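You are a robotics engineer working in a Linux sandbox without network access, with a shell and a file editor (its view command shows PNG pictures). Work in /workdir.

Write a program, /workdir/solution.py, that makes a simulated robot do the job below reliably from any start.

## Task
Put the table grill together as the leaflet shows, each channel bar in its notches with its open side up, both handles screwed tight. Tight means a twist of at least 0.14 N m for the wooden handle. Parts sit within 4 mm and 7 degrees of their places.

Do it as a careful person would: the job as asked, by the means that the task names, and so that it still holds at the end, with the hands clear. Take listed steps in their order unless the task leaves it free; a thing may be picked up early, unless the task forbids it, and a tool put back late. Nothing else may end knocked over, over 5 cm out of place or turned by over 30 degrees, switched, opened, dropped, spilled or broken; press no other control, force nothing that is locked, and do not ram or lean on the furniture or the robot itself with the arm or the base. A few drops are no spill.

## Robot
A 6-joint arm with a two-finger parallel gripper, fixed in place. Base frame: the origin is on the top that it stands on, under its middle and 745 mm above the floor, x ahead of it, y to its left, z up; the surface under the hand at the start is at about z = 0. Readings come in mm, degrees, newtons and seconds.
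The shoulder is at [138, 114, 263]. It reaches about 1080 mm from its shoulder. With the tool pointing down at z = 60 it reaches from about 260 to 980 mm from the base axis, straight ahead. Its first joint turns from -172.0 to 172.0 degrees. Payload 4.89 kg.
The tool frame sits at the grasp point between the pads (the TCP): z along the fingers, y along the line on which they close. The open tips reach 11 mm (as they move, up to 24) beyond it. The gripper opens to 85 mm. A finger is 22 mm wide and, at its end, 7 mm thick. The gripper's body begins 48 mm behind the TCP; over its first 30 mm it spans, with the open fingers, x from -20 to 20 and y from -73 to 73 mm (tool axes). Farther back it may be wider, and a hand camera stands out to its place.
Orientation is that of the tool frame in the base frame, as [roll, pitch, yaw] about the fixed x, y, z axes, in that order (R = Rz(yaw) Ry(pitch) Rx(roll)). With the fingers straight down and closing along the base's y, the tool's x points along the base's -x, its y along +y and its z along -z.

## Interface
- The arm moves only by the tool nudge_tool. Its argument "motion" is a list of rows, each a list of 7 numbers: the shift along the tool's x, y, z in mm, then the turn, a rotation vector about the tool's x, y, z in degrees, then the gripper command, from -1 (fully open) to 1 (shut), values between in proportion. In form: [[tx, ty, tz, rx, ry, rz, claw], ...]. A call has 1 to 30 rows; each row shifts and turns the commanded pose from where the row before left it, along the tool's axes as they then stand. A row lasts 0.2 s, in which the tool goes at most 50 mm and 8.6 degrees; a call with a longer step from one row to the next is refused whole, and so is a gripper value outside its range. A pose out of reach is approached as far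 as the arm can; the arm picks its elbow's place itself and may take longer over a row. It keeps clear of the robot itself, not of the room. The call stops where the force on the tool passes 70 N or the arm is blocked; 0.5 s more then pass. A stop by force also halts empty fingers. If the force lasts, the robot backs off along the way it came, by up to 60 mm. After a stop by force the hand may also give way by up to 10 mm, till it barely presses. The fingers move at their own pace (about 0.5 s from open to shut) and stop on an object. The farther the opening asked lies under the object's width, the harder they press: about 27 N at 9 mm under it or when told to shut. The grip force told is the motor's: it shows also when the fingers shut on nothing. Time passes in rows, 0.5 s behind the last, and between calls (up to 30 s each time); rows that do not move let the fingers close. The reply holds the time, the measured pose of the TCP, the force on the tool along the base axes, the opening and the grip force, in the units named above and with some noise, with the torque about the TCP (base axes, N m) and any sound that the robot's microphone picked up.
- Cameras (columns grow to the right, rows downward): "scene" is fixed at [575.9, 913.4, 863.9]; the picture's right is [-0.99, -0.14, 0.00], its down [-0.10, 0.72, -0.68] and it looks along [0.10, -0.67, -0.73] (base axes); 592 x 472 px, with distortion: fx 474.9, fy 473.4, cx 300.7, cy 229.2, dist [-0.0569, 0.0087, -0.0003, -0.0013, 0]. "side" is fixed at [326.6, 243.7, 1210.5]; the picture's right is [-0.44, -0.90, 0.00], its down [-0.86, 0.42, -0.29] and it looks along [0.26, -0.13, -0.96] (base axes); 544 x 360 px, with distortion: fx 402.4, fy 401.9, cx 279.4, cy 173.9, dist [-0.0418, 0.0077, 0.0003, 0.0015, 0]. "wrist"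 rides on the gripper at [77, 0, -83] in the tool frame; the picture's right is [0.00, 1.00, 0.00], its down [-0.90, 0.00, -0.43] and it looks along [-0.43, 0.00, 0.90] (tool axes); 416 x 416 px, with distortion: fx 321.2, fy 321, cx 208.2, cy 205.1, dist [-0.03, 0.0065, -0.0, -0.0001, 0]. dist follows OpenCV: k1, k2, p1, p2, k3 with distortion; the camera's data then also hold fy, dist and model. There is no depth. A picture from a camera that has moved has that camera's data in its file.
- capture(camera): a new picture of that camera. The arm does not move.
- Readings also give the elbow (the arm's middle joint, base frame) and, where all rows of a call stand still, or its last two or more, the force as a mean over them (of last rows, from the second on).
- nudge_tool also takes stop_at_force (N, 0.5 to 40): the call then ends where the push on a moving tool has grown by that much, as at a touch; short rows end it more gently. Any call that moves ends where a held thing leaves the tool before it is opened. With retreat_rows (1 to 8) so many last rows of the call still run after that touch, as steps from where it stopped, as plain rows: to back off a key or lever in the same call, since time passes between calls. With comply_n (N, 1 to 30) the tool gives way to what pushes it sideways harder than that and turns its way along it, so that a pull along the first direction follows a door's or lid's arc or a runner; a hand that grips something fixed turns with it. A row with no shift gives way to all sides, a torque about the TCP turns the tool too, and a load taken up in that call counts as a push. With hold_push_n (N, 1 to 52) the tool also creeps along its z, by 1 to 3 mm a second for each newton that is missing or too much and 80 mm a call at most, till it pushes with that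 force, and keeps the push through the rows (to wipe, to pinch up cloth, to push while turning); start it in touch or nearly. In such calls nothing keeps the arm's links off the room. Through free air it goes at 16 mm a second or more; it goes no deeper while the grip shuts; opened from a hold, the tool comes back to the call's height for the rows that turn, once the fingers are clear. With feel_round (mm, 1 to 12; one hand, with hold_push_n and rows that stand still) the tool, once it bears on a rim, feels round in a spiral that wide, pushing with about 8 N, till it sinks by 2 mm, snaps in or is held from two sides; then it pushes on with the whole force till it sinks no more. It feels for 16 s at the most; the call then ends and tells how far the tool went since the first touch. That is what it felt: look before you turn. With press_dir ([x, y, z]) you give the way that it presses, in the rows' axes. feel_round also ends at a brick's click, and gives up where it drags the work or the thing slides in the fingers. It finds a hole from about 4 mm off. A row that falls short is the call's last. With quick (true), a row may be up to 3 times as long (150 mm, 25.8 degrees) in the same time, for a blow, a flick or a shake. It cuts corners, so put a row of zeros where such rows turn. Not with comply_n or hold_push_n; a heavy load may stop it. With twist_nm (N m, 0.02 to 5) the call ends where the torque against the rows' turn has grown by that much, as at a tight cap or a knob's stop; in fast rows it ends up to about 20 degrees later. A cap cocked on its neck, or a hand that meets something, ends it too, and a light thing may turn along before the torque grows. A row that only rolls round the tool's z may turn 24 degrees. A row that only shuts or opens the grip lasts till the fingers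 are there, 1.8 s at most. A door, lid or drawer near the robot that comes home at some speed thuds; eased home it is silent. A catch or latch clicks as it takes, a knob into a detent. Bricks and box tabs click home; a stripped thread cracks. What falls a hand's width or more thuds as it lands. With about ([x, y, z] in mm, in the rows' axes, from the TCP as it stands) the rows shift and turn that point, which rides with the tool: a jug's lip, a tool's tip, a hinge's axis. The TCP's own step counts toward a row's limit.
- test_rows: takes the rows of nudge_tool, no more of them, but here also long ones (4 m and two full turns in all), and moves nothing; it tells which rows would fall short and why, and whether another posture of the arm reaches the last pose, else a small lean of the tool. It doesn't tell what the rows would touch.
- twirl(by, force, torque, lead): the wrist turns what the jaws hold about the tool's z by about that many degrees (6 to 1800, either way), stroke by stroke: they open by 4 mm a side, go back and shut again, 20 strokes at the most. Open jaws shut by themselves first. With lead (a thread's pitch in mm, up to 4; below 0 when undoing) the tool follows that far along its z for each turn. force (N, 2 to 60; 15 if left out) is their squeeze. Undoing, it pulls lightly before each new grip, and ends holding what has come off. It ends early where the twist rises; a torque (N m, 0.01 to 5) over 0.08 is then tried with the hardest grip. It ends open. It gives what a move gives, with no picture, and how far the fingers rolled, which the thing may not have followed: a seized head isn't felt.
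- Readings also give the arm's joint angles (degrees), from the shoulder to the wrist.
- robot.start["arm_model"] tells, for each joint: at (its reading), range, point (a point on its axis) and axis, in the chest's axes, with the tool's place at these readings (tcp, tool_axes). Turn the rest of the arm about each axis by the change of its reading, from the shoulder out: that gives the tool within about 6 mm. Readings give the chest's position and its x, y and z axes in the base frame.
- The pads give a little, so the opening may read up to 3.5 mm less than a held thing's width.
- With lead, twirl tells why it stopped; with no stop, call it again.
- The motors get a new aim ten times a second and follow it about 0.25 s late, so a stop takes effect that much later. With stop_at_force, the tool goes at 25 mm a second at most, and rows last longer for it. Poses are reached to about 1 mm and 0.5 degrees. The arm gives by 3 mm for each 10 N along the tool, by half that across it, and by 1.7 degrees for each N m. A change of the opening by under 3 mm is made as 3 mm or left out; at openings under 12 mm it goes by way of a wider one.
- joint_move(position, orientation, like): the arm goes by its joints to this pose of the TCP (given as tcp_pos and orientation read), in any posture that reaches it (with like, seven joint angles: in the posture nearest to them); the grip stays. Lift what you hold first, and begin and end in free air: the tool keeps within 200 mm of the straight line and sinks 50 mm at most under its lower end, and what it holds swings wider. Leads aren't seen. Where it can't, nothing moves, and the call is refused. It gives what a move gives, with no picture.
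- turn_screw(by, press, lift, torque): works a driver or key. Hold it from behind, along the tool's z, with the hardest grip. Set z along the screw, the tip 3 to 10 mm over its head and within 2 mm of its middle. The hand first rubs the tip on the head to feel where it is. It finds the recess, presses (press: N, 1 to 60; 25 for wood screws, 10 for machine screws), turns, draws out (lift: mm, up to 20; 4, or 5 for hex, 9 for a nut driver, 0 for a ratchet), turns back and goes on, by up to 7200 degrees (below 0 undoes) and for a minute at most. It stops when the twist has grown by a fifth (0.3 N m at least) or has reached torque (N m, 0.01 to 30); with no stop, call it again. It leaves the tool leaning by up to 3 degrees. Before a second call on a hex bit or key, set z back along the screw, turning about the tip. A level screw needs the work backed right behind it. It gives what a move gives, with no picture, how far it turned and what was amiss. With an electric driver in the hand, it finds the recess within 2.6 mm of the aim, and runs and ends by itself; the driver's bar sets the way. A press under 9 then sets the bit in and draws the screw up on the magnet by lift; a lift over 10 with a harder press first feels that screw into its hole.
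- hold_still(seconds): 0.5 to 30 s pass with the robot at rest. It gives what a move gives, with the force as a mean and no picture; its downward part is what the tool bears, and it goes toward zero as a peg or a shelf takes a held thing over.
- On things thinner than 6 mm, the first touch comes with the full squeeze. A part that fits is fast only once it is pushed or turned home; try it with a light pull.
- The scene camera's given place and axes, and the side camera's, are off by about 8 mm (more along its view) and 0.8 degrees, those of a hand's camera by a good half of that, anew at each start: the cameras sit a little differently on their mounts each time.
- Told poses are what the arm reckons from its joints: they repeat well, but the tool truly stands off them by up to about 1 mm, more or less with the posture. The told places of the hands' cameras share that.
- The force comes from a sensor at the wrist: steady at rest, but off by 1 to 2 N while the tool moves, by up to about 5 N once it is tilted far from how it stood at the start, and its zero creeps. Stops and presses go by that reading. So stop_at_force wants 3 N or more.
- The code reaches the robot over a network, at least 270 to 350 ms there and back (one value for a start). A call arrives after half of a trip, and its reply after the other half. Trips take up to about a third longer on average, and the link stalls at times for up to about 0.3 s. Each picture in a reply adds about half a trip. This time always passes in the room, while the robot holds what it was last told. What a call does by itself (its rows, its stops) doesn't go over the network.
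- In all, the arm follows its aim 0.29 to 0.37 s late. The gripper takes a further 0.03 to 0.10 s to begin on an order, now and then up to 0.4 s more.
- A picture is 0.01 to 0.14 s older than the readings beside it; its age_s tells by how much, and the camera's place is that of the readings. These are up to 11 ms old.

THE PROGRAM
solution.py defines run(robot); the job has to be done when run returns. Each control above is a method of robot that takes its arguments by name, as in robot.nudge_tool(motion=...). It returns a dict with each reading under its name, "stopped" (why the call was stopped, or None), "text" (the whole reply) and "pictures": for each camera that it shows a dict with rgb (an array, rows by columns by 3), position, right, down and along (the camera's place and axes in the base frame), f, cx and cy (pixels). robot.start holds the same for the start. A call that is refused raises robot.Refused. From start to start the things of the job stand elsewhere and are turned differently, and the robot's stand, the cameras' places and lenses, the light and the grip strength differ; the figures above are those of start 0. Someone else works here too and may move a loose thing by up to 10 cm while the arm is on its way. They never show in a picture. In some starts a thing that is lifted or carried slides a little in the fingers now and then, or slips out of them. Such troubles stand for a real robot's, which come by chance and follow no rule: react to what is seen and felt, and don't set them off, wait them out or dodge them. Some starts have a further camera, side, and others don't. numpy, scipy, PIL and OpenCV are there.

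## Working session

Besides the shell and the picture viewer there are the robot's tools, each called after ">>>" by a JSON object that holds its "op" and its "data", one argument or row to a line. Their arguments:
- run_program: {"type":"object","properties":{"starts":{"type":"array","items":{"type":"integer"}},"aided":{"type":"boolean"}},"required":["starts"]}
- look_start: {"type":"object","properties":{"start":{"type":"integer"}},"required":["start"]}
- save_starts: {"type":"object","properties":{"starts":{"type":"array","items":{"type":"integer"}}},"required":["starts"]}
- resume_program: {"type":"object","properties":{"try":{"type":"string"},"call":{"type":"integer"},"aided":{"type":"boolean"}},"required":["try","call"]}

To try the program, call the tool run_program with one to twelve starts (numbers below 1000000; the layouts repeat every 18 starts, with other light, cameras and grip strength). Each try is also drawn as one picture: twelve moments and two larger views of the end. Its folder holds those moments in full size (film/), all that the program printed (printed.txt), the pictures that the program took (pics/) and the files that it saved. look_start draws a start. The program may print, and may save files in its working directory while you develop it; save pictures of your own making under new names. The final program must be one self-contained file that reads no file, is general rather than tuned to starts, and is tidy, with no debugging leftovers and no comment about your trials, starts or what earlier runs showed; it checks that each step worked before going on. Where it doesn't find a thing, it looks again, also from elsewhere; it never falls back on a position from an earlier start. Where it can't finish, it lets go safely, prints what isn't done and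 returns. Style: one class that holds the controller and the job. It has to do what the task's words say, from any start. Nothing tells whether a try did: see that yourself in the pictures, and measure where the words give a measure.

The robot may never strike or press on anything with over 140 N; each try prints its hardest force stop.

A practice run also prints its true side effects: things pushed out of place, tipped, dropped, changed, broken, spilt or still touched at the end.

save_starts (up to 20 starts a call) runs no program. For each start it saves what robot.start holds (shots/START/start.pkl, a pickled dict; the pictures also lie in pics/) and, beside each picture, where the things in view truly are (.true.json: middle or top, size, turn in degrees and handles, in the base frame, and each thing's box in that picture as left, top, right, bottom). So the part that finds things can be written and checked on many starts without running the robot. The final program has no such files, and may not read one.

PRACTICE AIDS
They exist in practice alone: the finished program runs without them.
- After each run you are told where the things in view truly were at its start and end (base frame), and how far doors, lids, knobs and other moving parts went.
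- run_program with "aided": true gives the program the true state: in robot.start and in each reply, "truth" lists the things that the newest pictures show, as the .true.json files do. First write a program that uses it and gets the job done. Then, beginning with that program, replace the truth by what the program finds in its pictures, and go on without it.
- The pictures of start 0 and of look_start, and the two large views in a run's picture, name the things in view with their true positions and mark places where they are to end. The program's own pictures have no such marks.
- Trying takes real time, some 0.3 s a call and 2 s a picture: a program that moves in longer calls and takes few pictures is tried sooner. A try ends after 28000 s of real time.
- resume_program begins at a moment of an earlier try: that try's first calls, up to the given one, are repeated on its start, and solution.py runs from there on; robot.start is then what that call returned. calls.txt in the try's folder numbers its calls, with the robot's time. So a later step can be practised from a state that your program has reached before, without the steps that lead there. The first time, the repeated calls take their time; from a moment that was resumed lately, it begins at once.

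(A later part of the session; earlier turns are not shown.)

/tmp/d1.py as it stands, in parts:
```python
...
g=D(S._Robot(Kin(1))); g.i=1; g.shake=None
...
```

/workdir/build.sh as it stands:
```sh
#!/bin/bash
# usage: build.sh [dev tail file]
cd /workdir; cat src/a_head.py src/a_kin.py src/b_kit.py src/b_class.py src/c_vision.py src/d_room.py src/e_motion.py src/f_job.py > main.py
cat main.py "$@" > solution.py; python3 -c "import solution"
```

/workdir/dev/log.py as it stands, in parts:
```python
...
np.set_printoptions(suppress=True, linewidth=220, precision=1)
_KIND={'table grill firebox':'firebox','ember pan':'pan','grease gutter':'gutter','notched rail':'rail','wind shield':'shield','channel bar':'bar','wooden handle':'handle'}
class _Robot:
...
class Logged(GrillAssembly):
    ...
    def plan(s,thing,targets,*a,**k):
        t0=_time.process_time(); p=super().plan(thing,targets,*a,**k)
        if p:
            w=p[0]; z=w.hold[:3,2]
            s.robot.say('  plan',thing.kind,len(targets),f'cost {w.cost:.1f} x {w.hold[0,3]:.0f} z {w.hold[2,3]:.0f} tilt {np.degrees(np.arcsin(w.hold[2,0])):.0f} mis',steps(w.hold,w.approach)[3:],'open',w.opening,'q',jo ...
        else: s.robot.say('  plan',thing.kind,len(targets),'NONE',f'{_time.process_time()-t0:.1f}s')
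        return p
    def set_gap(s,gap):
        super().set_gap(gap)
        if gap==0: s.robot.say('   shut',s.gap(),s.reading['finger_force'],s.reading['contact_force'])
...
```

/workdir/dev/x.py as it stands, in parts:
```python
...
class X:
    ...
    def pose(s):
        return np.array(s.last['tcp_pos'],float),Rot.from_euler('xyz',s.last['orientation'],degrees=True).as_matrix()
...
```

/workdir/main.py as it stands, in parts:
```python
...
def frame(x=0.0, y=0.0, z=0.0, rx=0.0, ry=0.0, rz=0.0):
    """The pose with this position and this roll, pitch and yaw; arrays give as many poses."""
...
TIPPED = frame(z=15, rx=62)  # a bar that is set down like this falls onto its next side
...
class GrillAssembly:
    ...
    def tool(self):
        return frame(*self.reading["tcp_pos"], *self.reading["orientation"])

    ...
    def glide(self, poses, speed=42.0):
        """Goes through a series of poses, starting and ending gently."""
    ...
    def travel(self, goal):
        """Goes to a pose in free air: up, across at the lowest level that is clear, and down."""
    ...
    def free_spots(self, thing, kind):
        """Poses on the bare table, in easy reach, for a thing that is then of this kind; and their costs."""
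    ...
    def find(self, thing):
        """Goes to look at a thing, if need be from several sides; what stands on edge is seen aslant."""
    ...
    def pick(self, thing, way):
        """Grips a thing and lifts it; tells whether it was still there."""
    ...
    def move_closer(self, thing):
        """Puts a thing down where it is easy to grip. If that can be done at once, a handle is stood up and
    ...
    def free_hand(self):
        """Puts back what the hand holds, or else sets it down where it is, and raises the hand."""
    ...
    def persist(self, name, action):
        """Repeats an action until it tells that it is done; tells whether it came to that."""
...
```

```bash
cd /workdir && cat > dev/j_tip.py <<'E'

def tilt_of(g,t):
    T=g.robot.truth; T=T['things'] if isinstance(T,dict) else T; c=[u for u in T if u['name']=='channel bar' and norm(np.subtract(u['centre'][:2],t.pose[:2,3]))<25]
    return c[0]['tilt'] if c else 180
def upset(g,t,R):
    spots,costs=g.free_spots(t,'bar'); turn=frame(z=R.uniform(60,110),rx=R.choice([-1,1])*R.uniform(55,68)); way,target=g.plan(t,spots@turn,costs)
    if not g.pick(t,way): return
    g.travel(target@g.held.grasp); g.held=None; g.set_gap(40); g.glide([g.tool(),g.tool()@frame(z=-20)]); t.pose=target@inv(turn)
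def job(g):
    global TIPPED
    g.persist('ready',lambda:True); bars=[t for t in g.things if t.kind=='bar']; bars.sort(key=lambda t:norm(t.pose[:3,3]-g.shoulder))
    t=bars[2]; R=np.random.default_rng(int(abs(g.firebox.pose[0,3]*1000))); k=0; last=None; out=[]
    for n in range(44):
        try:
            g.find(t); now=tilt_of(g,t)
            if last: out.append(f'{last[0]}:{last[1]}>{now}')
            last=None
            if not t.upset and now<10: upset(g,t,R); k+=1
            else:
                a,z=[(50,11),(56,13),(62,15)][k%3]; TIPPED=frame(z=z,rx=a); t.upset=True; g.move_closer(t); last=a,now
        except Exception as e: out.append(str(e)[:25]); last=None; g.free_hand()
    print(' '.join(out))
E
./build.sh dev/log.py dev/j_tip.py
```

```text
(no output)
```

>>> {"op": "run_program", "data": {
  "starts": [2,5,16,3],
  "aided": true
}}

```text
start 2: the program ran to its end; ended at 2181 s after 1161 calls; force stops 1, the hardest at 70 N; side effects: none; picture: runs/024_start2/film.png
truly, at the start (base frame, mm): table grill firebox middle [400.0, -330.0, 51.0], turned -180.0 degrees; ember pan middle [-77.0, -440.0, 21.0], turned 170.0 degrees; grease gutter middle [402.0, -57.0, 9.0], turned -92.0 degrees; notched rail middle [167.0, -413.0, 26.0], turned -92.0 degrees; notched rail middle [125.0, -411.0, 26.0], turned -92.0 degrees; wind shield middle [83.0, -409.0, 49.0], turned -92.0 degrees; channel bar middle [662.0, -128.0, 8.0], turned -24.0 degrees; channel bar middle [785.0, -309.0, 8.0], turned -102.0 degrees; channel bar middle [543.0, -537.0, 8.0], turned 92.0 degrees; channel bar middle [703.0, -383.0, 8.0], turned -98.0 degrees; channel bar middle [754.0, -435.0, 8.0], turned -90.0 degrees; channel bar middle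 [695.0, -486.0, 8.0], turned 80.0 degrees; channel bar middle [666.0, -701.0, 8.0], turned 78.0 degrees; channel bar middle [783.0, -583.0, 8.0], turned -96.0 degrees; wooden handle middle [505.0, -152.0, 14.0], turned -130.0 degrees; wooden handle middle [377.0, -497.0, 14.0], turned 146.0 degrees
truly, at the end (base frame, mm): table grill firebox middle [400.0, -330.0, 51.0], turned -180.0 degrees; ember pan middle [-77.0, -440.0, 21.0], turned 170.0 degrees; grease gutter middle [402.0, -57.0, 9.0], turned -92.0 degrees; notched rail middle [167.0, -413.0, 26.0], turned -92.0 degrees; notched rail middle [125.0, -411.0, 26.0], turned -92.0 degrees; wind shield middle [83.0, -409.0, 49.0], turned -92.0 degrees; channel bar middle [662.0, -128.0, 8.0], turned -24.0 degrees; channel bar middle [785.0, -309.0, 8.0], turned -102.0 degrees; channel bar middle [543.0, -537.0, 8.0], turned 92.0 degrees; channel bar middle [781.0, 47.0, 8.0], turned -90.0 degrees; channel bar middle [754.0, -435.0, 8.0], turned -90.0 degrees; channel bar middle [695.0, -486.0, 8.0], turned 80.0 degrees; channel bar middle [666.0, -701.0, 8.0], turned 78.0 degrees; channel bar middle [783.0, -583.0, 8.0], turned -96.0 degrees; wooden handle middle [505.0, -152.0, 14.0], turned -130.0 degrees; wooden handle middle [377.0, -497.0, 14.0], turned 146.0 degrees
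62:180>180 62:180>180 62:180>180 62:180>180 62:180>180 62:180>180 62:180>180 62:180>180 62:180>180 62:180>180 62:180>180 62:180>180 62:180>180 the fingers did not shut  62:180>180 62:180>180 62:180>180 62:180>180 62:180>180 62:180>180 62:180>180 62:180>180 62:180>180 62:180>180 62:180>180 62:180>180 62:180>180 62:180>180 62:180>180 62:180>180 62:180>180 62:180>180 62:180>180 62:180>180 62:180>180 62:180>180 62:180>180 62:180>180 62:180>180 62:180>180 62:180>180

start 5: the program ran to its end; ended at 1486 s after 940 calls; force stops 0; side effects: none; picture: runs/024_start5/film.png
truly, at the start (base frame, mm): table grill firebox middle [350.0, -510.0, 51.0], turned -85.0 degrees; ember pan middle [301.0, -919.0, 21.0], turned 0.0 degrees; grease gutter middle [59.0, -437.0, 9.0], turned -55.0 degrees; notched rail middle [395.0, -746.0, 26.0], turned 0.0 degrees; notched rail middle [395.0, -788.0, 26.0], turned 0.0 degrees; wind shield middle [395.0, -830.0, 49.0], turned 0.0 degrees; channel bar middle [295.0, -181.0, 8.0], turned 6.0 degrees; channel bar middle [421.0, -163.0, 8.0], turned 19.0 degrees; channel bar middle [232.0, -115.0, 8.0], turned -167.0 degrees; channel bar middle [474.0, -280.0, 8.0], turned -92.0 degrees; channel bar middle [338.0, -189.0, 8.0], turned -179.0 degrees; channel bar middle [485.0, -155.0, 8.0], turned 0.0 degrees; channel bar middle [643.0, -113.0, 8.0], turned -99.0 degrees; channel bar middle [660.0, -308.0, 8.0], turned -176.0 degrees; wooden handle middle [156.0, -251.0, 14.0], turned -41.0 degrees; wooden handle middle [99.0, -838.0, 14.0], turned -144.0 degrees
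truly, at the end (base frame, mm): table grill firebox middle [350.0, -510.0, 51.0], turned -85.0 degrees; ember pan middle [301.0, -919.0, 21.0], turned 0.0 degrees; grease gutter middle [59.0, -437.0, 9.0], turned -55.0 degrees; notched rail middle [395.0, -746.0, 26.0], turned 0.0 degrees; notched rail middle [395.0, -788.0, 26.0], turned 0.0 degrees; wind shield middle [395.0, -830.0, 49.0], turned 0.0 degrees; channel bar middle [295.0, -181.0, 8.0], turned 6.0 degrees; channel bar middle [419.0, -164.0, 8.0], turned 21.0 degrees; channel bar middle [232.0, -115.0, 8.0], turned -167.0 degrees; channel bar middle [474.0, -280.0, 8.0], turned -92.0 degrees; channel bar middle [501.0, 47.0, 8.0], turned -90.0 degrees; channel bar middle [485.0, -155.0, 8.0], turned 0.0 degrees; channel bar middle [643.0, -113.0, 8.0], turned -99.0 degrees; channel bar middle [660.0, -308.0, 8.0], turned -176.0 degrees; wooden handle middle [156.0, -251.0, 14.0], turned -41.0 degrees; wooden handle middle [99.0, -838.0, 14.0], turned -144.0 degrees
50:180>90 50:90>90 50:90>45 the fingers did not shut  the bar is not where it w the bar is not where it w the bar is not where it w the bar is not where it w the bar is not where it w the bar is not where it w the bar is not where it w the bar is not where it w the bar is not where it w the bar is not where it w the bar is not where it w the bar is not where it w the bar is not where it w the bar is not where it w the bar is not where it w the bar is not where it w the bar is not where it w the bar is not where it w 62:180>180 62:180>180 62:180>180 62:180>180 62:180>180 62:180>180 62:180>180 62:180>180 62:180>180 62:180>180 62:180>180 62:180>180 62:180>180 62:180>180 62:180>180 62:180>180

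start 16: the program ran to its end; ended at 1186 s after 722 calls; force stops 0; side effects: tg bar is still touched; picture: runs/024_start16/film.png
truly, at the start (base frame, mm): table grill firebox middle [513.0, 45.0, 51.0], turned -135.0 degrees; ember pan middle [248.0, -338.0, 21.0], turned -20.0 degrees; grease gutter middle [293.0, 229.0, 9.0], turned 38.0 degrees; notched rail middle [384.0, -159.0, 26.0], turned -40.0 degrees; notched rail middle [357.0, -191.0, 26.0], turned -40.0 degrees; wind shield middle [330.0, -223.0, 49.0], turned -40.0 degrees; channel bar middle [736.0, 256.0, 8.0], turned -170.0 degrees; channel bar middle [684.0, 18.0, 8.0], turned -48.0 degrees; channel bar middle [577.0, 443.0, 8.0], turned -45.0 degrees; channel bar middle [928.0, 73.0, 8.0], turned 115.0 degrees; channel bar middle [791.0, -84.0, 8.0], turned 107.0 degrees; channel bar middle [876.0, 138.0, 8.0], turned -57.0 degrees; channel bar middle [918.0, 273.0, 8.0], turned -37.0 degrees; channel bar middle [737.0, 4.0, 8.0], turned 130.0 degrees; wooden handle middle [854.0, 360.0, 14.0], turned -64.0 degrees; wooden handle middle [385.0, 177.0, 14.0], turned 142.0 degrees
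truly, at the end (base frame, mm): table grill firebox middle [513.0, 45.0, 51.0], turned -135.0 degrees; ember pan middle [248.0, -338.0, 21.0], turned -20.0 degrees; grease gutter middle [293.0, 229.0, 9.0], turned 38.0 degrees; notched rail middle [384.0, -159.0, 26.0], turned -40.0 degrees; notched rail middle [357.0, -191.0, 26.0], turned -40.0 degrees; wind shield middle [330.0, -223.0, 49.0], turned -40.0 degrees; channel bar middle [736.0, 256.0, 8.0], turned -170.0 degrees; channel bar middle [684.0, 18.0, 8.0], turned -48.0 degrees; channel bar middle [465.0, 539.0, 266.0], turned 148.0 degrees; channel bar middle [928.0, 73.0, 8.0], turned 115.0 degrees; channel bar middle [791.0, -84.0, 8.0], turned 107.0 degrees; channel bar middle [876.0, 138.0, 8.0], turned -57.0 degrees; channel bar middle [918.0, 273.0, 8.0], turned -37.0 degrees; channel bar middle [737.0, 4.0, 8.0], turned 130.0 degrees; wooden handle middle [854.0, 360.0, 14.0], turned -64.0 degrees; wooden handle middle [385.0, 177.0, 14.0], turned 142.0 degrees
56:180>90 56:90>45 the fingers did not shut  50:45>0 56:180>180 56:180>90 56:90>90 56:90>90 56:90>45 the fingers did not shut  the bar is not where it w the bar is not where it w the bar is not where it w the bar is not where it w the bar is not where it w the bar is not where it w the bar is not where it w the bar is not where it w the bar is not where it w the bar is not where it w the bar is not where it w the bar is not where it w the bar is not where it w the bar is not where it w the bar is not where it w the bar is not where it w the bar is not where it w the bar is not where it w the bar is not where it w the bar is not where it w the bar is not where it w the bar is not where it w the bar is not where it w the bar is not where it w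 the bar is not where it w the bar is not where it w the bar is not where it w the bar is not where it w the bar is not where it w the bar is not where it w

start 3: the program ran to its end; ended at 1875 s after 1017 calls; force stops 0; side effects: none; picture: runs/024_start3/film.png
truly, at the start (base frame, mm): table grill firebox middle [487.0, -324.0, 51.0], turned 178.0 degrees; ember pan middle [-6.0, -400.0, 21.0], turned 165.0 degrees; grease gutter middle [362.0, -49.0, 9.0], turned 171.0 degrees; notched rail middle [242.0, -390.0, 26.0], turned -87.0 degrees; notched rail middle [200.0, -392.0, 26.0], turned -87.0 degrees; wind shield middle [159.0, -394.0, 49.0], turned -87.0 degrees; channel bar middle [915.0, -203.0, 8.0], turned 140.0 degrees; channel bar middle [724.0, -363.0, 8.0], turned 177.0 degrees; channel bar middle [836.0, -340.0, 8.0], turned -83.0 degrees; channel bar middle [861.0, -394.0, 8.0], turned -83.0 degrees; channel bar middle [845.0, -448.0, 8.0], turned -81.0 degrees; channel bar middle [554.0, -529.0, 8.0], turned 135.0 degrees; channel bar middle [780.0, -643.0, 8.0], turned 99.0 degrees; channel bar middle [866.0, -540.0, 8.0], turned 96.0 degrees; wooden handle middle [740.0, -116.0, 14.0], turned 177.0 degrees; wooden handle middle [381.0, -531.0, 14.0], turned 22.0 degrees
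truly, at the end (base frame, mm): table grill firebox middle [487.0, -324.0, 51.0], turned 178.0 degrees; ember pan middle [-6.0, -400.0, 21.0], turned 165.0 degrees; grease gutter middle [362.0, -49.0, 9.0], turned 171.0 degrees; notched rail middle [242.0, -390.0, 26.0], turned -87.0 degrees; notched rail middle [200.0, -392.0, 26.0], turned -87.0 degrees; wind shield middle [159.0, -394.0, 49.0], turned -87.0 degrees; channel bar middle [915.0, -203.0, 8.0], turned 140.0 degrees; channel bar middle [724.0, -363.0, 8.0], turned 177.0 degrees; channel bar middle [781.0, -7.0, 10.0], turned -89.0 degrees; channel bar middle [861.0, -394.0, 8.0], turned -83.0 degrees; channel bar middle [845.0, -448.0, 8.0], turned -81.0 degrees; channel bar middle [554.0, -529.0, 8.0], turned 135.0 degrees; channel bar middle [780.0, -643.0, 8.0], turned 99.0 degrees; channel bar middle [866.0, -540.0, 8.0], turned 96.0 degrees; wooden handle middle [740.0, -116.0, 14.0], turned 177.0 degrees; wooden handle middle [381.0, -531.0, 14.0], turned 22.0 degrees
56:180>180 56:180>90 there is nothing under it 56:90>45 the fingers did not shut  the fingers did not shut  56:90>0 50:90>45 the fingers did not shut  50:90>45 the fingers did not shut  56:90>45 56:45>45 the fingers did not shut  62:90>0 56:90>90 56:90>90 56:90>90 56:90>90 56:90>90 56:90>45
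```

```bash
cd /workdir; for s in 2 5 16 3; do grep -B6 -E "did not shut|70 N|nothing under" runs/024_start$s/log.txt | grep -E "locate|fit bar|shut |70 N|nothing under|UPSET" | sed -E 's/  +/ /g' | cut -c1-190; echo; done; grep -B12 -A3 "70 N" runs/024_start2/log.txt | sed -E 's/  +/ /g' | cut -c1-200
```

```text
[208 396s p29] locate bar [0.98] 
[208 396s p29] -> UPSET 
[216 411s p30] shut 16.8 24.1 [-0.1, 0.9, 1.1]
[223 430s p30] nudge_tool ['stop_at_force=4'] row 16: the force on the tool passed its limit at 70 N (the readings are from after the stop) [759.8, 25.5, 26.2] F [-0.9, 3.9, 2.6] [0.09, -0.3
[424 830s p47] locate bar [0.98, 0.21, 0.3] 
[424 830s p47] -> UPSET 
[432 845s p48] shut 0.0 19.4 [-0.8, 0.3, 0.2]
[432 845s p48] !! pick RuntimeError('the fingers did not shut on it')

[202 333s p29] locate bar [0.96] ERR [ 0.1 1.9 -2. ] 0.0 tilt 45
[202 333s p29] -> UPSET ERR [ 0.1 1.9 -2. ] 0.0 tilt 45
[210 344s p30] shut 2.9 35.3 [-1.5, -0.9, 3.7]
[210 344s p30] !! pick RuntimeError('the fingers did not shut on it')

[139 247s p23] locate bar [0.91] ERR [ 0.6 2.1 -2. ] -1.0 tilt 45
[139 247s p23] -> UPSET ERR [ 0.6 2.1 -2. ] -1.0 tilt 45
[147 263s p24] shut 2.9 33.8 [-0.4, 0.9, 2.4]
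[147 263s p24] !! pick RuntimeError('the fingers did not shut on it')
[350 671s p43] locate bar [0.92] ERR [ 0.9 1.7 -2. ] 0.0 tilt 45
[350 671s p43] fit bar 1 q=0.43 moved [ 2.3 -8.2 -0. 0. 0. 0.4] ERR [ 3.1 -6.5 -2. ] 0.4 tilt 45
[358 685s p44] shut 2.9 33.7 [0.5, -0.2, 0.5]
[358 685s p44] !! pick RuntimeError('the fingers did not shut on it')

[144 254s p23] locate bar [0.96, 0.3] ERR [-1.4 -1.6 -1. ] -1.0 tilt 90
[144 254s p23] -> UPSET ERR [-1.4 -1.6 -1. ] -1.0 tilt 90
[154 267s p24] shut 16.0 33.9 [0.9, -0.8, -0.1]
[161 286s p24] !! put_down RuntimeError('there is nothing under it')
[204 366s p27] locate bar [0.96, 0.23, 0.22, 0.3] ERR [-1.9 0.9 -2. ] 0.0 tilt 45
[204 366s p27] fit bar 1 q=0.51 moved [-0.5 -9.1 0. 0. 0. 0.2] ERR [-2.4 -8.1 -2. ] 0.2 tilt 45
[214 380s p28] shut 2.7 28.7 [0.6, -0.6, 3.1]
[214 380s p28] !! pick RuntimeError('the fingers did not shut on it')
[241 424s p31] locate bar [0.94, 0.23, 0.21, 0.3] ERR [ 1.4 0.2 -2. ] 0.7 tilt 45
[241 424s p31] fit bar 1 q=0.50 moved [-2.3 -7.6 0. 0. 0. -1. ] ERR [-3.5 -7.8 -2. ] -0.3 tilt 45
[251 438s p32] shut 2.7 28.9 [0.7, -0.4, 1.5]
[251 438s p32] !! pick RuntimeError('the fingers did not shut on it')
[390 690s p45] locate bar [0.96, 0.23, 0.31] ERR [-0.9 -0.6 -2. ] 0.0 tilt 45
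[390 690s p45] fit bar 1 q=0.43 moved [-2.8 -6.3 0. 0. 0. -0. ] ERR [-3.7 -6.9 -2. ] -0.0 tilt 45
[398 703s p46] shut 2.7 28.3 [-0.7, 0.0, 0.9]
[398 703s p46] !! pick RuntimeError('the fingers did not shut on it')
[553 1002s p61] locate bar [0.96, 0.23, 0.22, 0.32, 0.31] ERR [ 1.1 -1.1 -2. ] 0.0 tilt 45
[553 1002s p61] -> UPSET ERR [-1.1 1.1 -2. ] 0.0 tilt 45
[565 1019s p62] shut 2.7 28.3 [-0.7, 0.1, 0.5]
[565 1019s p62] !! pick RuntimeError('the fingers did not shut on it')
[694 1257s p75] locate bar [0.92, 0.24, 0.21, 0.31] ERR [ 0.6 -0.8 -2. ] -1.0 tilt 45
[694 1257s p75] fit bar 1 q=0.54 moved [ 0.2 -6.7 0. 0. 0. 0.7] ERR [ 0.7 -7.5 -2. ] -0.3 tilt 45
[704 1271s p76] shut 2.7 28.5 [0.4, -0.1, 1.6]
[704 1271s p76] !! pick RuntimeError('the fingers did not shut on it')

[186 347s p27] PICK bar[735. -7.6 -0. ]
[192 362s p28] shut 17.2 24.1 [-0.4, 0.5, 0.6]
[193 366s p28] PUT_DOWN
[199 382s p28] nudge_tool ['stop_at_force=4'] row 16: PUSH [760.0, 24.6, 26.6] F [0.4, 18.2, 64.6] [4.6, -4.98, 0.77] gap 17.2 
[199 382s p28] lowered bar [-0.2 -4.7 -1.3 -0.2 0.1 0.2]
[202 388s p28] FIND bar[740. -0.1 0. ]
[208 396s p29] locate bar [0.98] 
[208 396s p29] -> UPSET 
[210 396s p29] plan bar 110 cost 0.0 x -4 z 35 tilt 10 mis [-0. -0. -0.] open 32 q [-13. 48. 84. 122. 87. 17.] [ 4. 79. 29. 54. 129. 60.] 4.5s
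[210 396s p29] PICK bar[737.5 -5.1 -0. ]
[216 411s p30] shut 16.8 24.1 [-0.1, 0.9, 1.1]
[217 414s p30] PUT_DOWN
[223 430s p30] nudge_tool ['stop_at_force=4'] row 16: the force on the tool passed its limit at 70 N (the readings are from after the stop) [759.8, 25.5, 26.2] F [-0.9, 3.9, 2.6] [0.09, -0.34, 0.39] g
[223 430s p30] lowered bar [-0.9 -5.5 -2.2 -0.5 -0.2 -0.2]
[226 436s p30] FIND bar[740. -0.1 0. ]
[232 444s p31] locate bar [0.97, 0.22, 0.3] ERR [ 0. -1. 0.] 0.0 tilt 180
```

```bash
cd /workdir && cat build.sh && wc -l src/* && cat src/a_head.py src/a_kin.py src/b_kit.py src/b_class.py
```

```text
#!/bin/bash
# usage: build.sh [dev tail file]
cd /workdir; cat src/a_head.py src/a_kin.py src/b_kit.py src/b_class.py src/c_vision.py src/d_room.py src/e_motion.py src/f_job.py > main.py
cat main.py "$@" > solution.py; python3 -c "import solution"
  125 src/a_head.py
   75 src/a_kin.py
   51 src/b_class.py
  105 src/b_kit.py
  200 src/c_vision.py
   76 src/d_room.py
  162 src/e_motion.py
  368 src/f_job.py
 1162 total
"""Puts the table grill together in the leaflet's order.

The parts are found by colour and placed by fitting their edges in the hand camera's pictures.
Lengths are in mm and angles in degrees. A pose is a 4 x 4 matrix in the base frame. A part's own
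frame has its origin under its middle, x along its length and z up.
"""

from contextlib import suppress
from functools import lru_cache, partial
from itertools import accumulate, pairwise, product
from types import SimpleNamespace

import cv2
import numpy as np
from numpy.linalg import inv, norm
from scipy.ndimage import gaussian_filter1d
from scipy.spatial.transform import Rotation


# ---------------------------------------------------------------------------------------- geometry

def frame(x=0.0, y=0.0, z=0.0, rx=0.0, ry=0.0, rz=0.0):
    """The pose with this position and this roll, pitch and yaw; arrays give as many poses."""
    values = np.stack(np.broadcast_arrays(x, y, z, rx, ry, rz), -1)
    rows = values.reshape(-1, 6)
    poses = np.tile(np.eye(4), (len(rows), 1, 1))
    poses[:, :3, :3] = Rotation.from_euler("xyz", rows[:, 3:], degrees=True).as_matrix()
    poses[:, :3, 3] = rows[:, :3]
    return poses.reshape(*values.shape[:-1], 4, 4)


def steps(start, end):
    """The shift and the rotation vector from one pose to another, in the first one's axes."""
    change = inv(start) @ end
    return np.r_[change[:3, 3], Rotation.from_matrix(change[:3, :3]).as_rotvec(degrees=True)]


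def stepped(start, step):
    """The pose that a shift and a rotation vector lead to."""
    change = np.eye(4)
    change[:3] = np.c_[Rotation.from_rotvec(step[3:], degrees=True).as_matrix(), step[:3]]
    return start @ change


def apply(pose, points):
    """Points given in a pose's frame, in the frame that the pose is given in."""
    return points @ np.swapaxes(pose[..., :3, :3], -1, -2) + pose[..., None, :3, 3]


def raised(pose, height):
    return frame(z=height) @ pose


def heading(pose):
    return np.degrees(np.arctan2(pose[1, 0], pose[0, 0]))


def distance(first, second):
    return norm(first[..., :3, 3] - second[..., :3, 3], axis=-1)


def combinations(*choices):
    """One array for each list of choices; together they run through every combination."""
    return np.array(list(product(*choices)), float).T


def ramp(value, low, high):
    return np.clip((value - low) / (high - low), 0, 1)


# A shape is a union of boxes, each a matrix that maps the cube with these corners onto the box.
CUBE = np.array(list(product((-1.0, 1.0), repeat=3)))


def box(x0, x1, y0, y1, z0, z1):
    middle = frame((x0 + x1) / 2, (y0 + y1) / 2, (z0 + z1) / 2)
    return middle @ np.diag([(x1 - x0) / 2, (y1 - y0) / 2, (z1 - z0) / 2, 1])


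def slab(start, end, depth, width):
    """A box whose upper face runs between two (x, z) points."""
    dx, dz = np.subtract(end, start)
    slope = frame(start[0], 0, start[1], ry=-np.degrees(np.arctan2(dz, dx)))
    return slope @ box(0, np.hypot(dx, dz), -width / 2, width / 2, -depth, 0)


def pairs(*boxes):
    """The boxes and their mirror images along x."""
    return [np.diag([side, 1, 1, 1]) @ one for one in boxes for side in (1, -1)]


def tray(length, width, wall, height):
    x, y = length / 2, width / 2
    return [box(-x, x, -y, y, 0, wall), *pairs(box(x - wall, x, -y, y, 0, height)),
            box(-x, x, y - wall, y, 0, height), box(-x, x, -y, wall - y, 0, height)]


def distance_to(shape, points):
    """The signed distance of points from a shape."""
    excess = (abs(apply(inv(shape), points)) - 1) * norm(shape[:, None, :3, :3], axis=2)
    return (norm(np.maximum(excess, 0), axis=-1) + np.minimum(excess.max(-1), 0)).min(0)


def hidden_by(shape, eye, points):
    """Which points lie behind a shape as seen from the eye."""
    eyes = apply(inv(shape), eye[None])
    rays = apply(inv(shape), points) - eyes + 1e-9
    limit = 1 - 0.25 / norm(shape[:, None, :3, :3], axis=2)
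    near, far = (-limit - eyes) / rays, (limit - eyes) / rays
    enter, leave = np.minimum(near, far).max(-1), np.maximum(near, far).min(-1)
    return ((enter < leave) & (enter < 1) & (leave > 0)).any(0)


def creases(shape, spacing):
    """Points along a shape's edges, and the edges' directions there."""
    points, directions = [], []
    for one, turn, (a, b) in product(shape, range(3), CUBE[:4, 1:]):
        along, first, second = np.roll(one[:3, :3].T, turn, axis=0)
        count = int(np.ceil(2 * norm(along) / spacing))
        line = one[:3, 3] + a * first + b * second + np.outer((2 * np.arange(count) + 1) / count - 1, along)
        around = [0.1 * (i * first / norm(first) + j * second / norm(second)) for i, j in CUBE[:4, 1:]]
        filled = sum(distance_to(shape, line + side) < 0 for side in around)
        points.append(line[filled % 2 == 1])
        directions.append(np.tile(along / norm(along), (len(points[-1]), 1)))
    return np.vstack(points), np.vstack(directions)


# ----------------------------------------------------------------------------------------- the arm

UPPER_ARM, FOREARM, OFFSET, WRIST, HAND = 425.0, 392.0, 134.0, 100.0, 242.0
JOINT_LIMITS = np.array([[-108, -35, 14, -60, 20, -172], [108, 105, 157.5, 265, 150, 172]])
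JOINT_COMFORT = np.array([[-92, -8, 35, 40, 50, -150], [85, 90, 146, 200, 130, 150]])
JOINT_SWEEP = np.array([16, 14, 9, 6, 5, 3])  # the farthest that anything moves for one degree


def links_for(joints, shoulder):
    """The frames along the arm at these joint angles; the last is the tool's."""
    swing, lean, elbow, pitch, side, roll = np.moveaxis(joints, -1, 0)
    return list(accumulate([frame(*shoulder, ry=lean, rz=swing), frame(z=UPPER_ARM, ry=elbow),
                            frame(z=FOREARM, ry=-pitch), frame(y=OFFSET), frame(x=WRIST, rx=-90 - side),
                            frame(z=HAND, rz=180 + roll)], np.matmul))


def joints_for(poses, shoulder):
    """The joint angles that give these tool poses with the elbow up; NaN where there are none."""
    x, _, z, tcp = np.moveaxis(poses[..., :3, :], -1, 0)
    wrist = tcp - HAND * z - shoulder
    with np.errstate(invalid="ignore", divide="ignore"):
        swing = np.arctan2(wrist[..., 1], wrist[..., 0]) - np.arcsin(OFFSET / norm(wrist[..., :2], axis=-1))
        ahead = np.stack([np.cos(swing), np.sin(swing), 0 * swing], -1)
        left = np.cross([0, 0, 1], ahead)
        link = np.cross(z, left) / norm(np.cross(z, left), axis=-1, keepdims=True)
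        out, up = np.vecdot(wrist - WRIST * link, ahead), (wrist - WRIST * link)[..., 2]
        elbow = np.arccos(np.minimum((out ** 2 + up ** 2 - UPPER_ARM ** 2 - FOREARM ** 2) / (2 * UPPER_ARM * FOREARM), 1))
        lean = np.arctan2(out, up) - np.arctan2(FOREARM * np.sin(elbow), UPPER_ARM + FOREARM * np.cos(elbow))
        pitch = lean + elbow + np.arctan2(link[..., 2], np.vecdot(link, ahead))
        roll = np.arctan2(np.vecdot(np.cross(x, link), z), -np.vecdot(x, link))
        return np.degrees(np.stack([swing, lean, elbow, pitch, np.arccos(np.vecdot(z, left)), roll], -1))


def strain(joints):
    """How near a posture is to the joints' limits: 0 when at ease, infinite beyond them."""
    shares = ((joints[..., None, :] - JOINT_COMFORT) / (JOINT_LIMITS - JOINT_COMFORT)).max(-2)
    return np.where(shares.max(-1) < 1, (np.maximum(shares, 0) ** 2).sum(-1), np.inf)


def tube(start, end, radius):
    """Points on a row of balls."""
    spokes = np.array([spoke for spoke in product(range(-2, 3), repeat=3) if 2 in np.abs(spoke)])
    middles = np.linspace(start, end, 2 + int(norm(np.subtract(end, start)) / 40))
    return (middles[:, None] + radius * spokes / norm(spokes, axis=1, keepdims=True)).reshape(-1, 3)


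# Points a safe way out from the elbow, the forearm and the three wrist links, each in its own frame.
LIMBS = [tube((0, 0, UPPER_ARM), (0, 150, UPPER_ARM), 65), tube((0, 7, 0), (0, 7, FOREARM), 50),
         tube((0, -30, 0), (0, OFFSET + 10, 0), 58), tube((-25, 0, 0), (WRIST + 28, 0, 0), 58),
         tube((0, 0, -32), (0, 0, 90), 58)]


def fingertip(gap):
    """How far the fingertips reach beyond the TCP."""
    return np.interp(gap, [16, 30, 50, 85], [24.3, 23.5, 20.8, 11.3])


def fingers(gap):
    """The shape of the two fingers in the tool frame: pads, their backs and the knuckles."""
    inner, tip = gap / 2, fingertip(gap)
    return frame(rz=90) @ np.array(pairs(
        box(inner, inner + 7.5, -11, 11, tip - 37.5, tip),
        box(inner + 7.5, inner + 13.5, -7.5, 7.5, tip - 55, tip - 9),
        slab((inner + 13.5, tip - 22), (inner + 24, tip - 48), 12, 15),
        slab((inner + 29, tip - 50), (max(inner + 30, 68), -72), 28, 35)))


@lru_cache
def hand_points(gap):
    """Points on the fingers, the gripper's body and the camera, in the tool frame."""
    body = np.array([box(-24, 24, -48, 48, -78, -44), box(-40, 40, -44, 44, -140, -78),
                     box(-62, -40, -20, 20, -130, -80), box(40, 104, -19, 19, -126, -78)])
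    return np.vstack([creases(fingers(gap), 5)[0], creases(body, 12)[0], *apply(fingers(gap), CUBE)])


# ----------------------------------------------------------------------------------------- the kit

# A "handle" lies on its side with its brass end towards +x; an "upright" is one stood on that end.
SHAPES = {kind: np.array(boxes) for kind, boxes in {
    "firebox": [
        box(-160, 160, -110, 110, 0, 17.5), box(-134, 134, -54, 84, 37, 41),
        box(-134, 134, -54, -50, 37, 68), box(-134, 134, 80, 84, 37, 68),
        *pairs(box(134, 138, -54, 105, 37, 78.3), box(134, 138, -104, -54, 62, 80),
               box(134, 138, -54, -37.6, 37, 101), box(134, 138, -32.4, 57.4, 37, 101),
               box(134, 138, 57.4, 105, 37, 83), box(134, 138, 62.6, 91.4, 37, 101),
               box(134, 138, 96.6, 105, 37, 101), box(138, 194, -3, 29, 61, 65), box(174, 182, 9, 17, 65, 76),
               box(97, 103, -106, -54, 61, 67.5), box(97, 103, -106, -100, 61, 77.5),
               box(97, 103, -66, -60, 61, 77.5))],
    "rack": [box(-75, 75, -60, 60, 0, 8.5),
             *pairs(*[box(52, 68, max(y - 17.5, -60), min(y + 17.5, 60), 8.5, 23.5) for y in (-63, -21, 21, 63)])],
    "handle": [box(-27, 13, -14, 14, 0, 28), box(13, 27, -11.5, 11.5, 2.5, 25.5)],
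    "upright": [box(-11.5, 11.5, -11.5, 11.5, 0, 14), box(-14, 14, -14, 14, 14, 54)],
    "pan": [*tray(230, 100, 2, 23), box(-20, 20, -3, 3, 0, 42)],
    "gutter": tray(267, 32, 3, 18),
    "rail": [box(-133.3, 133.3, -2, 2, 0, 8), box(-149, 149, -2, 2, 8, 24), *pairs(box(122, 149, -2, 2, 24, 34)),
             *[box(x - 6, x + 6, -2, 2, 24, 34) for x in range(-96, 97, 32)]],
    "shield": [box(-133.3, 133.3, -2, 2, 0, 8), box(-149, 149, -2, 2, 8, 50),
               *pairs(slab((0, 81), (80, 78), 40, 4), slab((80, 78), (135, 67.5), 40, 4),
                      slab((135, 67.5), (149, 50), 20, 4))],
    "bar": [box(-85, 85, -6.8, 6.8, 0, 1.7), box(-85, 85, 6.8, 8.5, 1.7, 16), box(-85, 85, -8.5, -6.8, 1.7, 16)],
}.items()}
EDGES = {kind: creases(shape, 4) for kind, shape in SHAPES.items()}
EXTENTS = {kind: apply(shape, CUBE).max((0, 1)) for kind, shape in SHAPES.items()}  # half length, half width, height
TURNS = {"firebox": [0], "rack": [0], "handle": [0], "upright": range(0, 360, 30)}  # others look alike end for end
STAND_UP = frame(-14, 0, 27, ry=90)  # a handle's frame in that of the upright which it becomes
TIPPED = frame(z=15, rx=62)  # a bar that is set down like this falls onto its next side

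# The leaflet's steps, each with its part's seat in the firebox's frame (y towards the back).
STEPS = [("right handle", "upright", frame(178, 13, 66)), ("left handle", "upright", frame(-178, 13, 66)),
         ("ember pan", "pan", frame(0, 15, 40.5)), ("grease gutter", "gutter", frame(0, -83, 67.5)),
         ("front rail", "rail", frame(0, -35, 70.3)), ("rear rail", "rail", frame(0, 60, 75)),
         ("wind shield", "shield", frame(0, 94, 75)),
         *[(f"channel bar {i + 1}", "bar", frame(32 * i - 112, 0, 96, ry=-2.8, rz=90)) for i in range(8)]]
RACK_SLOTS = [("rail", frame(0, -42, 8.5)), ("rail", frame(0, 0, 8.5)), ("shield", frame(0, 42, 8.5))]

# How each thing looks from above: (colour, height, x0, x1, y0, y1, weight). A negative weight marks
# a patch beside the thing, where that colour should be missing.
GREY, RED, WOOD, BRASS, TABLE = range(5)


def rim(colour, z, x, y, gap, width, weight):
    """Four patches round a rectangle."""
    return [(colour, z, *patch, weight / 4) for patch in (
        (-x, x, y + gap, y + gap + width), (-x, x, -y - gap - width, -y - gap),
        (x + gap, x + gap + width, -y, y), (-x - gap - width, -x - gap, -y, y))]


LOOKS = {
    "firebox": [(GREY, 55, -130, 130, -48, 78, 0.4), (RED, 17, -158, 158, -108, -60, 0.4),
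                (RED, 17, 140, 158, -108, 108, 0.1), (RED, 17, -158, -140, -108, 108, 0.1),
                *rim(RED, 17, 160, 110, 4, 20, -0.6), *rim(GREY, 17, 160, 110, 4, 40, -0.2)],
    "rack": [(WOOD, 12, -73, 73, -58, 34, 0.8), *rim(WOOD, 12, 75, 60, 3, 15, -0.8),
             (RED, 70, -140, 140, 38, 46, 0.4), (RED, 70, -140, 140, -46, -38, -0.2)],
    "pan": [(GREY, 12, -113, 113, -48, 48, 1), *rim(GREY, 12, 115, 50, 3, 15, -1)],
    "gutter": [(RED, 10, -132, 132, -15, 15, 1), *rim(RED, 10, 134, 16, 3, 12, -1.2)],
    "bar": [(GREY, 10, -84, 84, -7, 7, 1), *rim(GREY, 10, 85, 9, 2.5, 8, -1.3)],
    "handle": [(WOOD, 14, -26, 26, -12, 12, 0.8), (BRASS, 14, 14, 26, -10, 10, 0.2),
               (BRASS, 14, -26, 10, -10, 10, -0.2), *rim(WOOD, 14, 27, 14, 2, 8, -1)],
    "upright": [(WOOD, 50, -10, 10, -10, 10, 1), *rim(WOOD, 50, 10, 10, 5, 8, -1)],
}


def variants(kind, pose):
    """The poses in which a thing would lie just as it does in this one."""
    return pose @ frame(rz=np.array(TURNS.get(kind, [0, 180])))


def grips(width, release, openings, lows, offsets=(0,), tilts=(0,), sides=(0,), skews=(0,), turns=(0, 180), cost=0.0):
    """Ways to take a thing across a width, with the fingertips' lowest corner at one of the lows.

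    A positive tilt raises the camera. A hand that comes leaning to the side or skewed turns the thing
    square as it shuts, so its pose on the approach differs from the one in which it then holds."""
    ways = np.zeros(np.prod([len(c) for c in (openings, lows, offsets, tilts, sides, skews, turns)]), [
        ("approach", float, (4, 4)), ("hold", float, (4, 4)), ("width", float), ("opening", int),
        ("release", int), ("cost", float)]).view(np.recarray)
    opening, low, x, tilt, side, skew, turn = combinations(openings, lows, offsets, tilts, sides, skews, turns)
    aim = frame(z=low + 11 * abs(np.sin(np.radians(tilt))), ry=-tilt, rz=turn) @ frame(z=fingertip(width), rx=180)
    ways.approach, ways.hold = frame(x, rx=side, rz=skew) @ aim, frame(x) @ aim
    ways.width, ways.release = width, release
    ways.opening = opening + width / np.cos(np.radians(skew)) - width + 22 * abs(np.tan(np.radians(skew)))
    ways.cost = (cost + ((x - offsets[0]) / 40) ** 2 + (side / 8) ** 2 + (skew / 12) ** 2
                 + abs(low - lows[0]) / 6 + abs(opening - openings[0]) / 8)
    return ways


TILTS = (0, -10, 10, -20, 20, -30, 30, 38, 45, 52, 58)
GRIPS = {kind: np.concatenate(ways).view(np.recarray) for kind, ways in {
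    "handle": [grips(28, 46, (48, 40), (4,), tilts=(*TILTS, -35, 64), skews=(0, -15, 15, -30, 30)),
               grips(54, 62, (68,), (4,), tilts=TILTS, turns=(90, 270), cost=2)],
    "upright": [grips(28, 40, (50, 42), (20,), turns=range(0, 360, 30))],
    "pan": [grips(6, 18, (26,), (25,), tilts=TILTS, skews=(0, -15, 15, -30, 30)),
            grips(40, 50, (56,), (25,), tilts=TILTS, turns=(90, 270), cost=2)],
    "gutter": [grips(32, 39, (48, 42), (4,), (0, -25, 25, -50, 50), TILTS, skews=(0, -15, 15))],
    "rail": [grips(4, 13, (16, 13), (14, 17, 20, 22), (0,), TILTS, (0, -3, 3))],
    "shield": [grips(4, 14, (20,), (50,), (0,), TILTS)],
    "bar": [grips(17, 22, (32, 26), (9, 4), (0, -20, 20, -45, 45, -68, 68), TILTS, skews=(0, -12, 12, -24, 24, -35, 35)),
            grips(17, 22, (30,), (10,), (0, -35, 35, -68, 68), TILTS, (-16, 16), (0, -18, 18, -35, 35), cost=3)],
}.items()}


# ----------------------------------------------------------------------------------------- the job

CELL, ROOM = 10, 1400  # the room's chart: the size of a cell, and how far it reaches from the shoulder
TALLEST = 280  # nothing on the table is taken to be higher
SWING = 20  # how far a held part may have turned between the pads
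ATTEMPTS = 20
SURE = 0.6  # the least colour score that counts as a find
CLEAR_EDGES, SHARP_EDGES = 0.3, 0.38  # the agreement of edges that shows a thing, and that which leaves no doubt
HANDLES = ("handle", "upright")
DIRECT = {"upright": np.inf, "pan": np.inf, "gutter": 9, "rail": np.inf, "shield": np.inf, "bar": 7}


class GrillAssembly:
    """Holds what is known of the room, moves the arm and does the leaflet's steps.

    A thing has a kind, a pose, the base that it stands on (None for the table) and, once it is in
    place, its seat. A bar is upset if its open side is not up. A step that goes wrong raises RuntimeError."""

    def __init__(self, robot):
        self.robot, self.reading, self.failures = robot, robot.start, (RuntimeError, robot.Refused)
        self.shoulder = np.add(robot.start["chest position"], robot.start["arm_model"]["point"][0])
        self.claw = 1 - 2 * min(self.gap(), 85) / 85
        self.mounts = {camera: np.eye(4) for camera in robot.start["pictures"]}
        self.camera = inv(self.tool()) @ self.pose_of(robot.start["pictures"]["wrist"])
        self.tints = {}
        self.floor = self.grid(self.shoulder, ROOM, CELL)
        self.table = self.leeway = self.heights = self.firebox = self.held = None
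        self.things, self.mishaps = [], []
        self.lost, self.setbacks, self.random = True, 0, np.random.default_rng(0)

    def tool(self):
        return frame(*self.reading["tcp_pos"], *self.reading["orientation"])

    def gap(self):
        return self.reading["finger_gap"]

    def others(self, thing):
        return [other for other in self.things if other is not thing]

    def add(self, kind, pose, base=None):
        self.things.append(SimpleNamespace(kind=kind, pose=pose, base=base, home=None, seat=None, upset=False))
        return self.things[-1]

    def relocate(self, thing, pose):
        """Notes a thing's new pose; what stands on it goes along."""
        change = pose @ inv(thing.pose)
        for other in self.things:
            if other is thing or other.base is thing:
                other.pose = change @ other.pose
```

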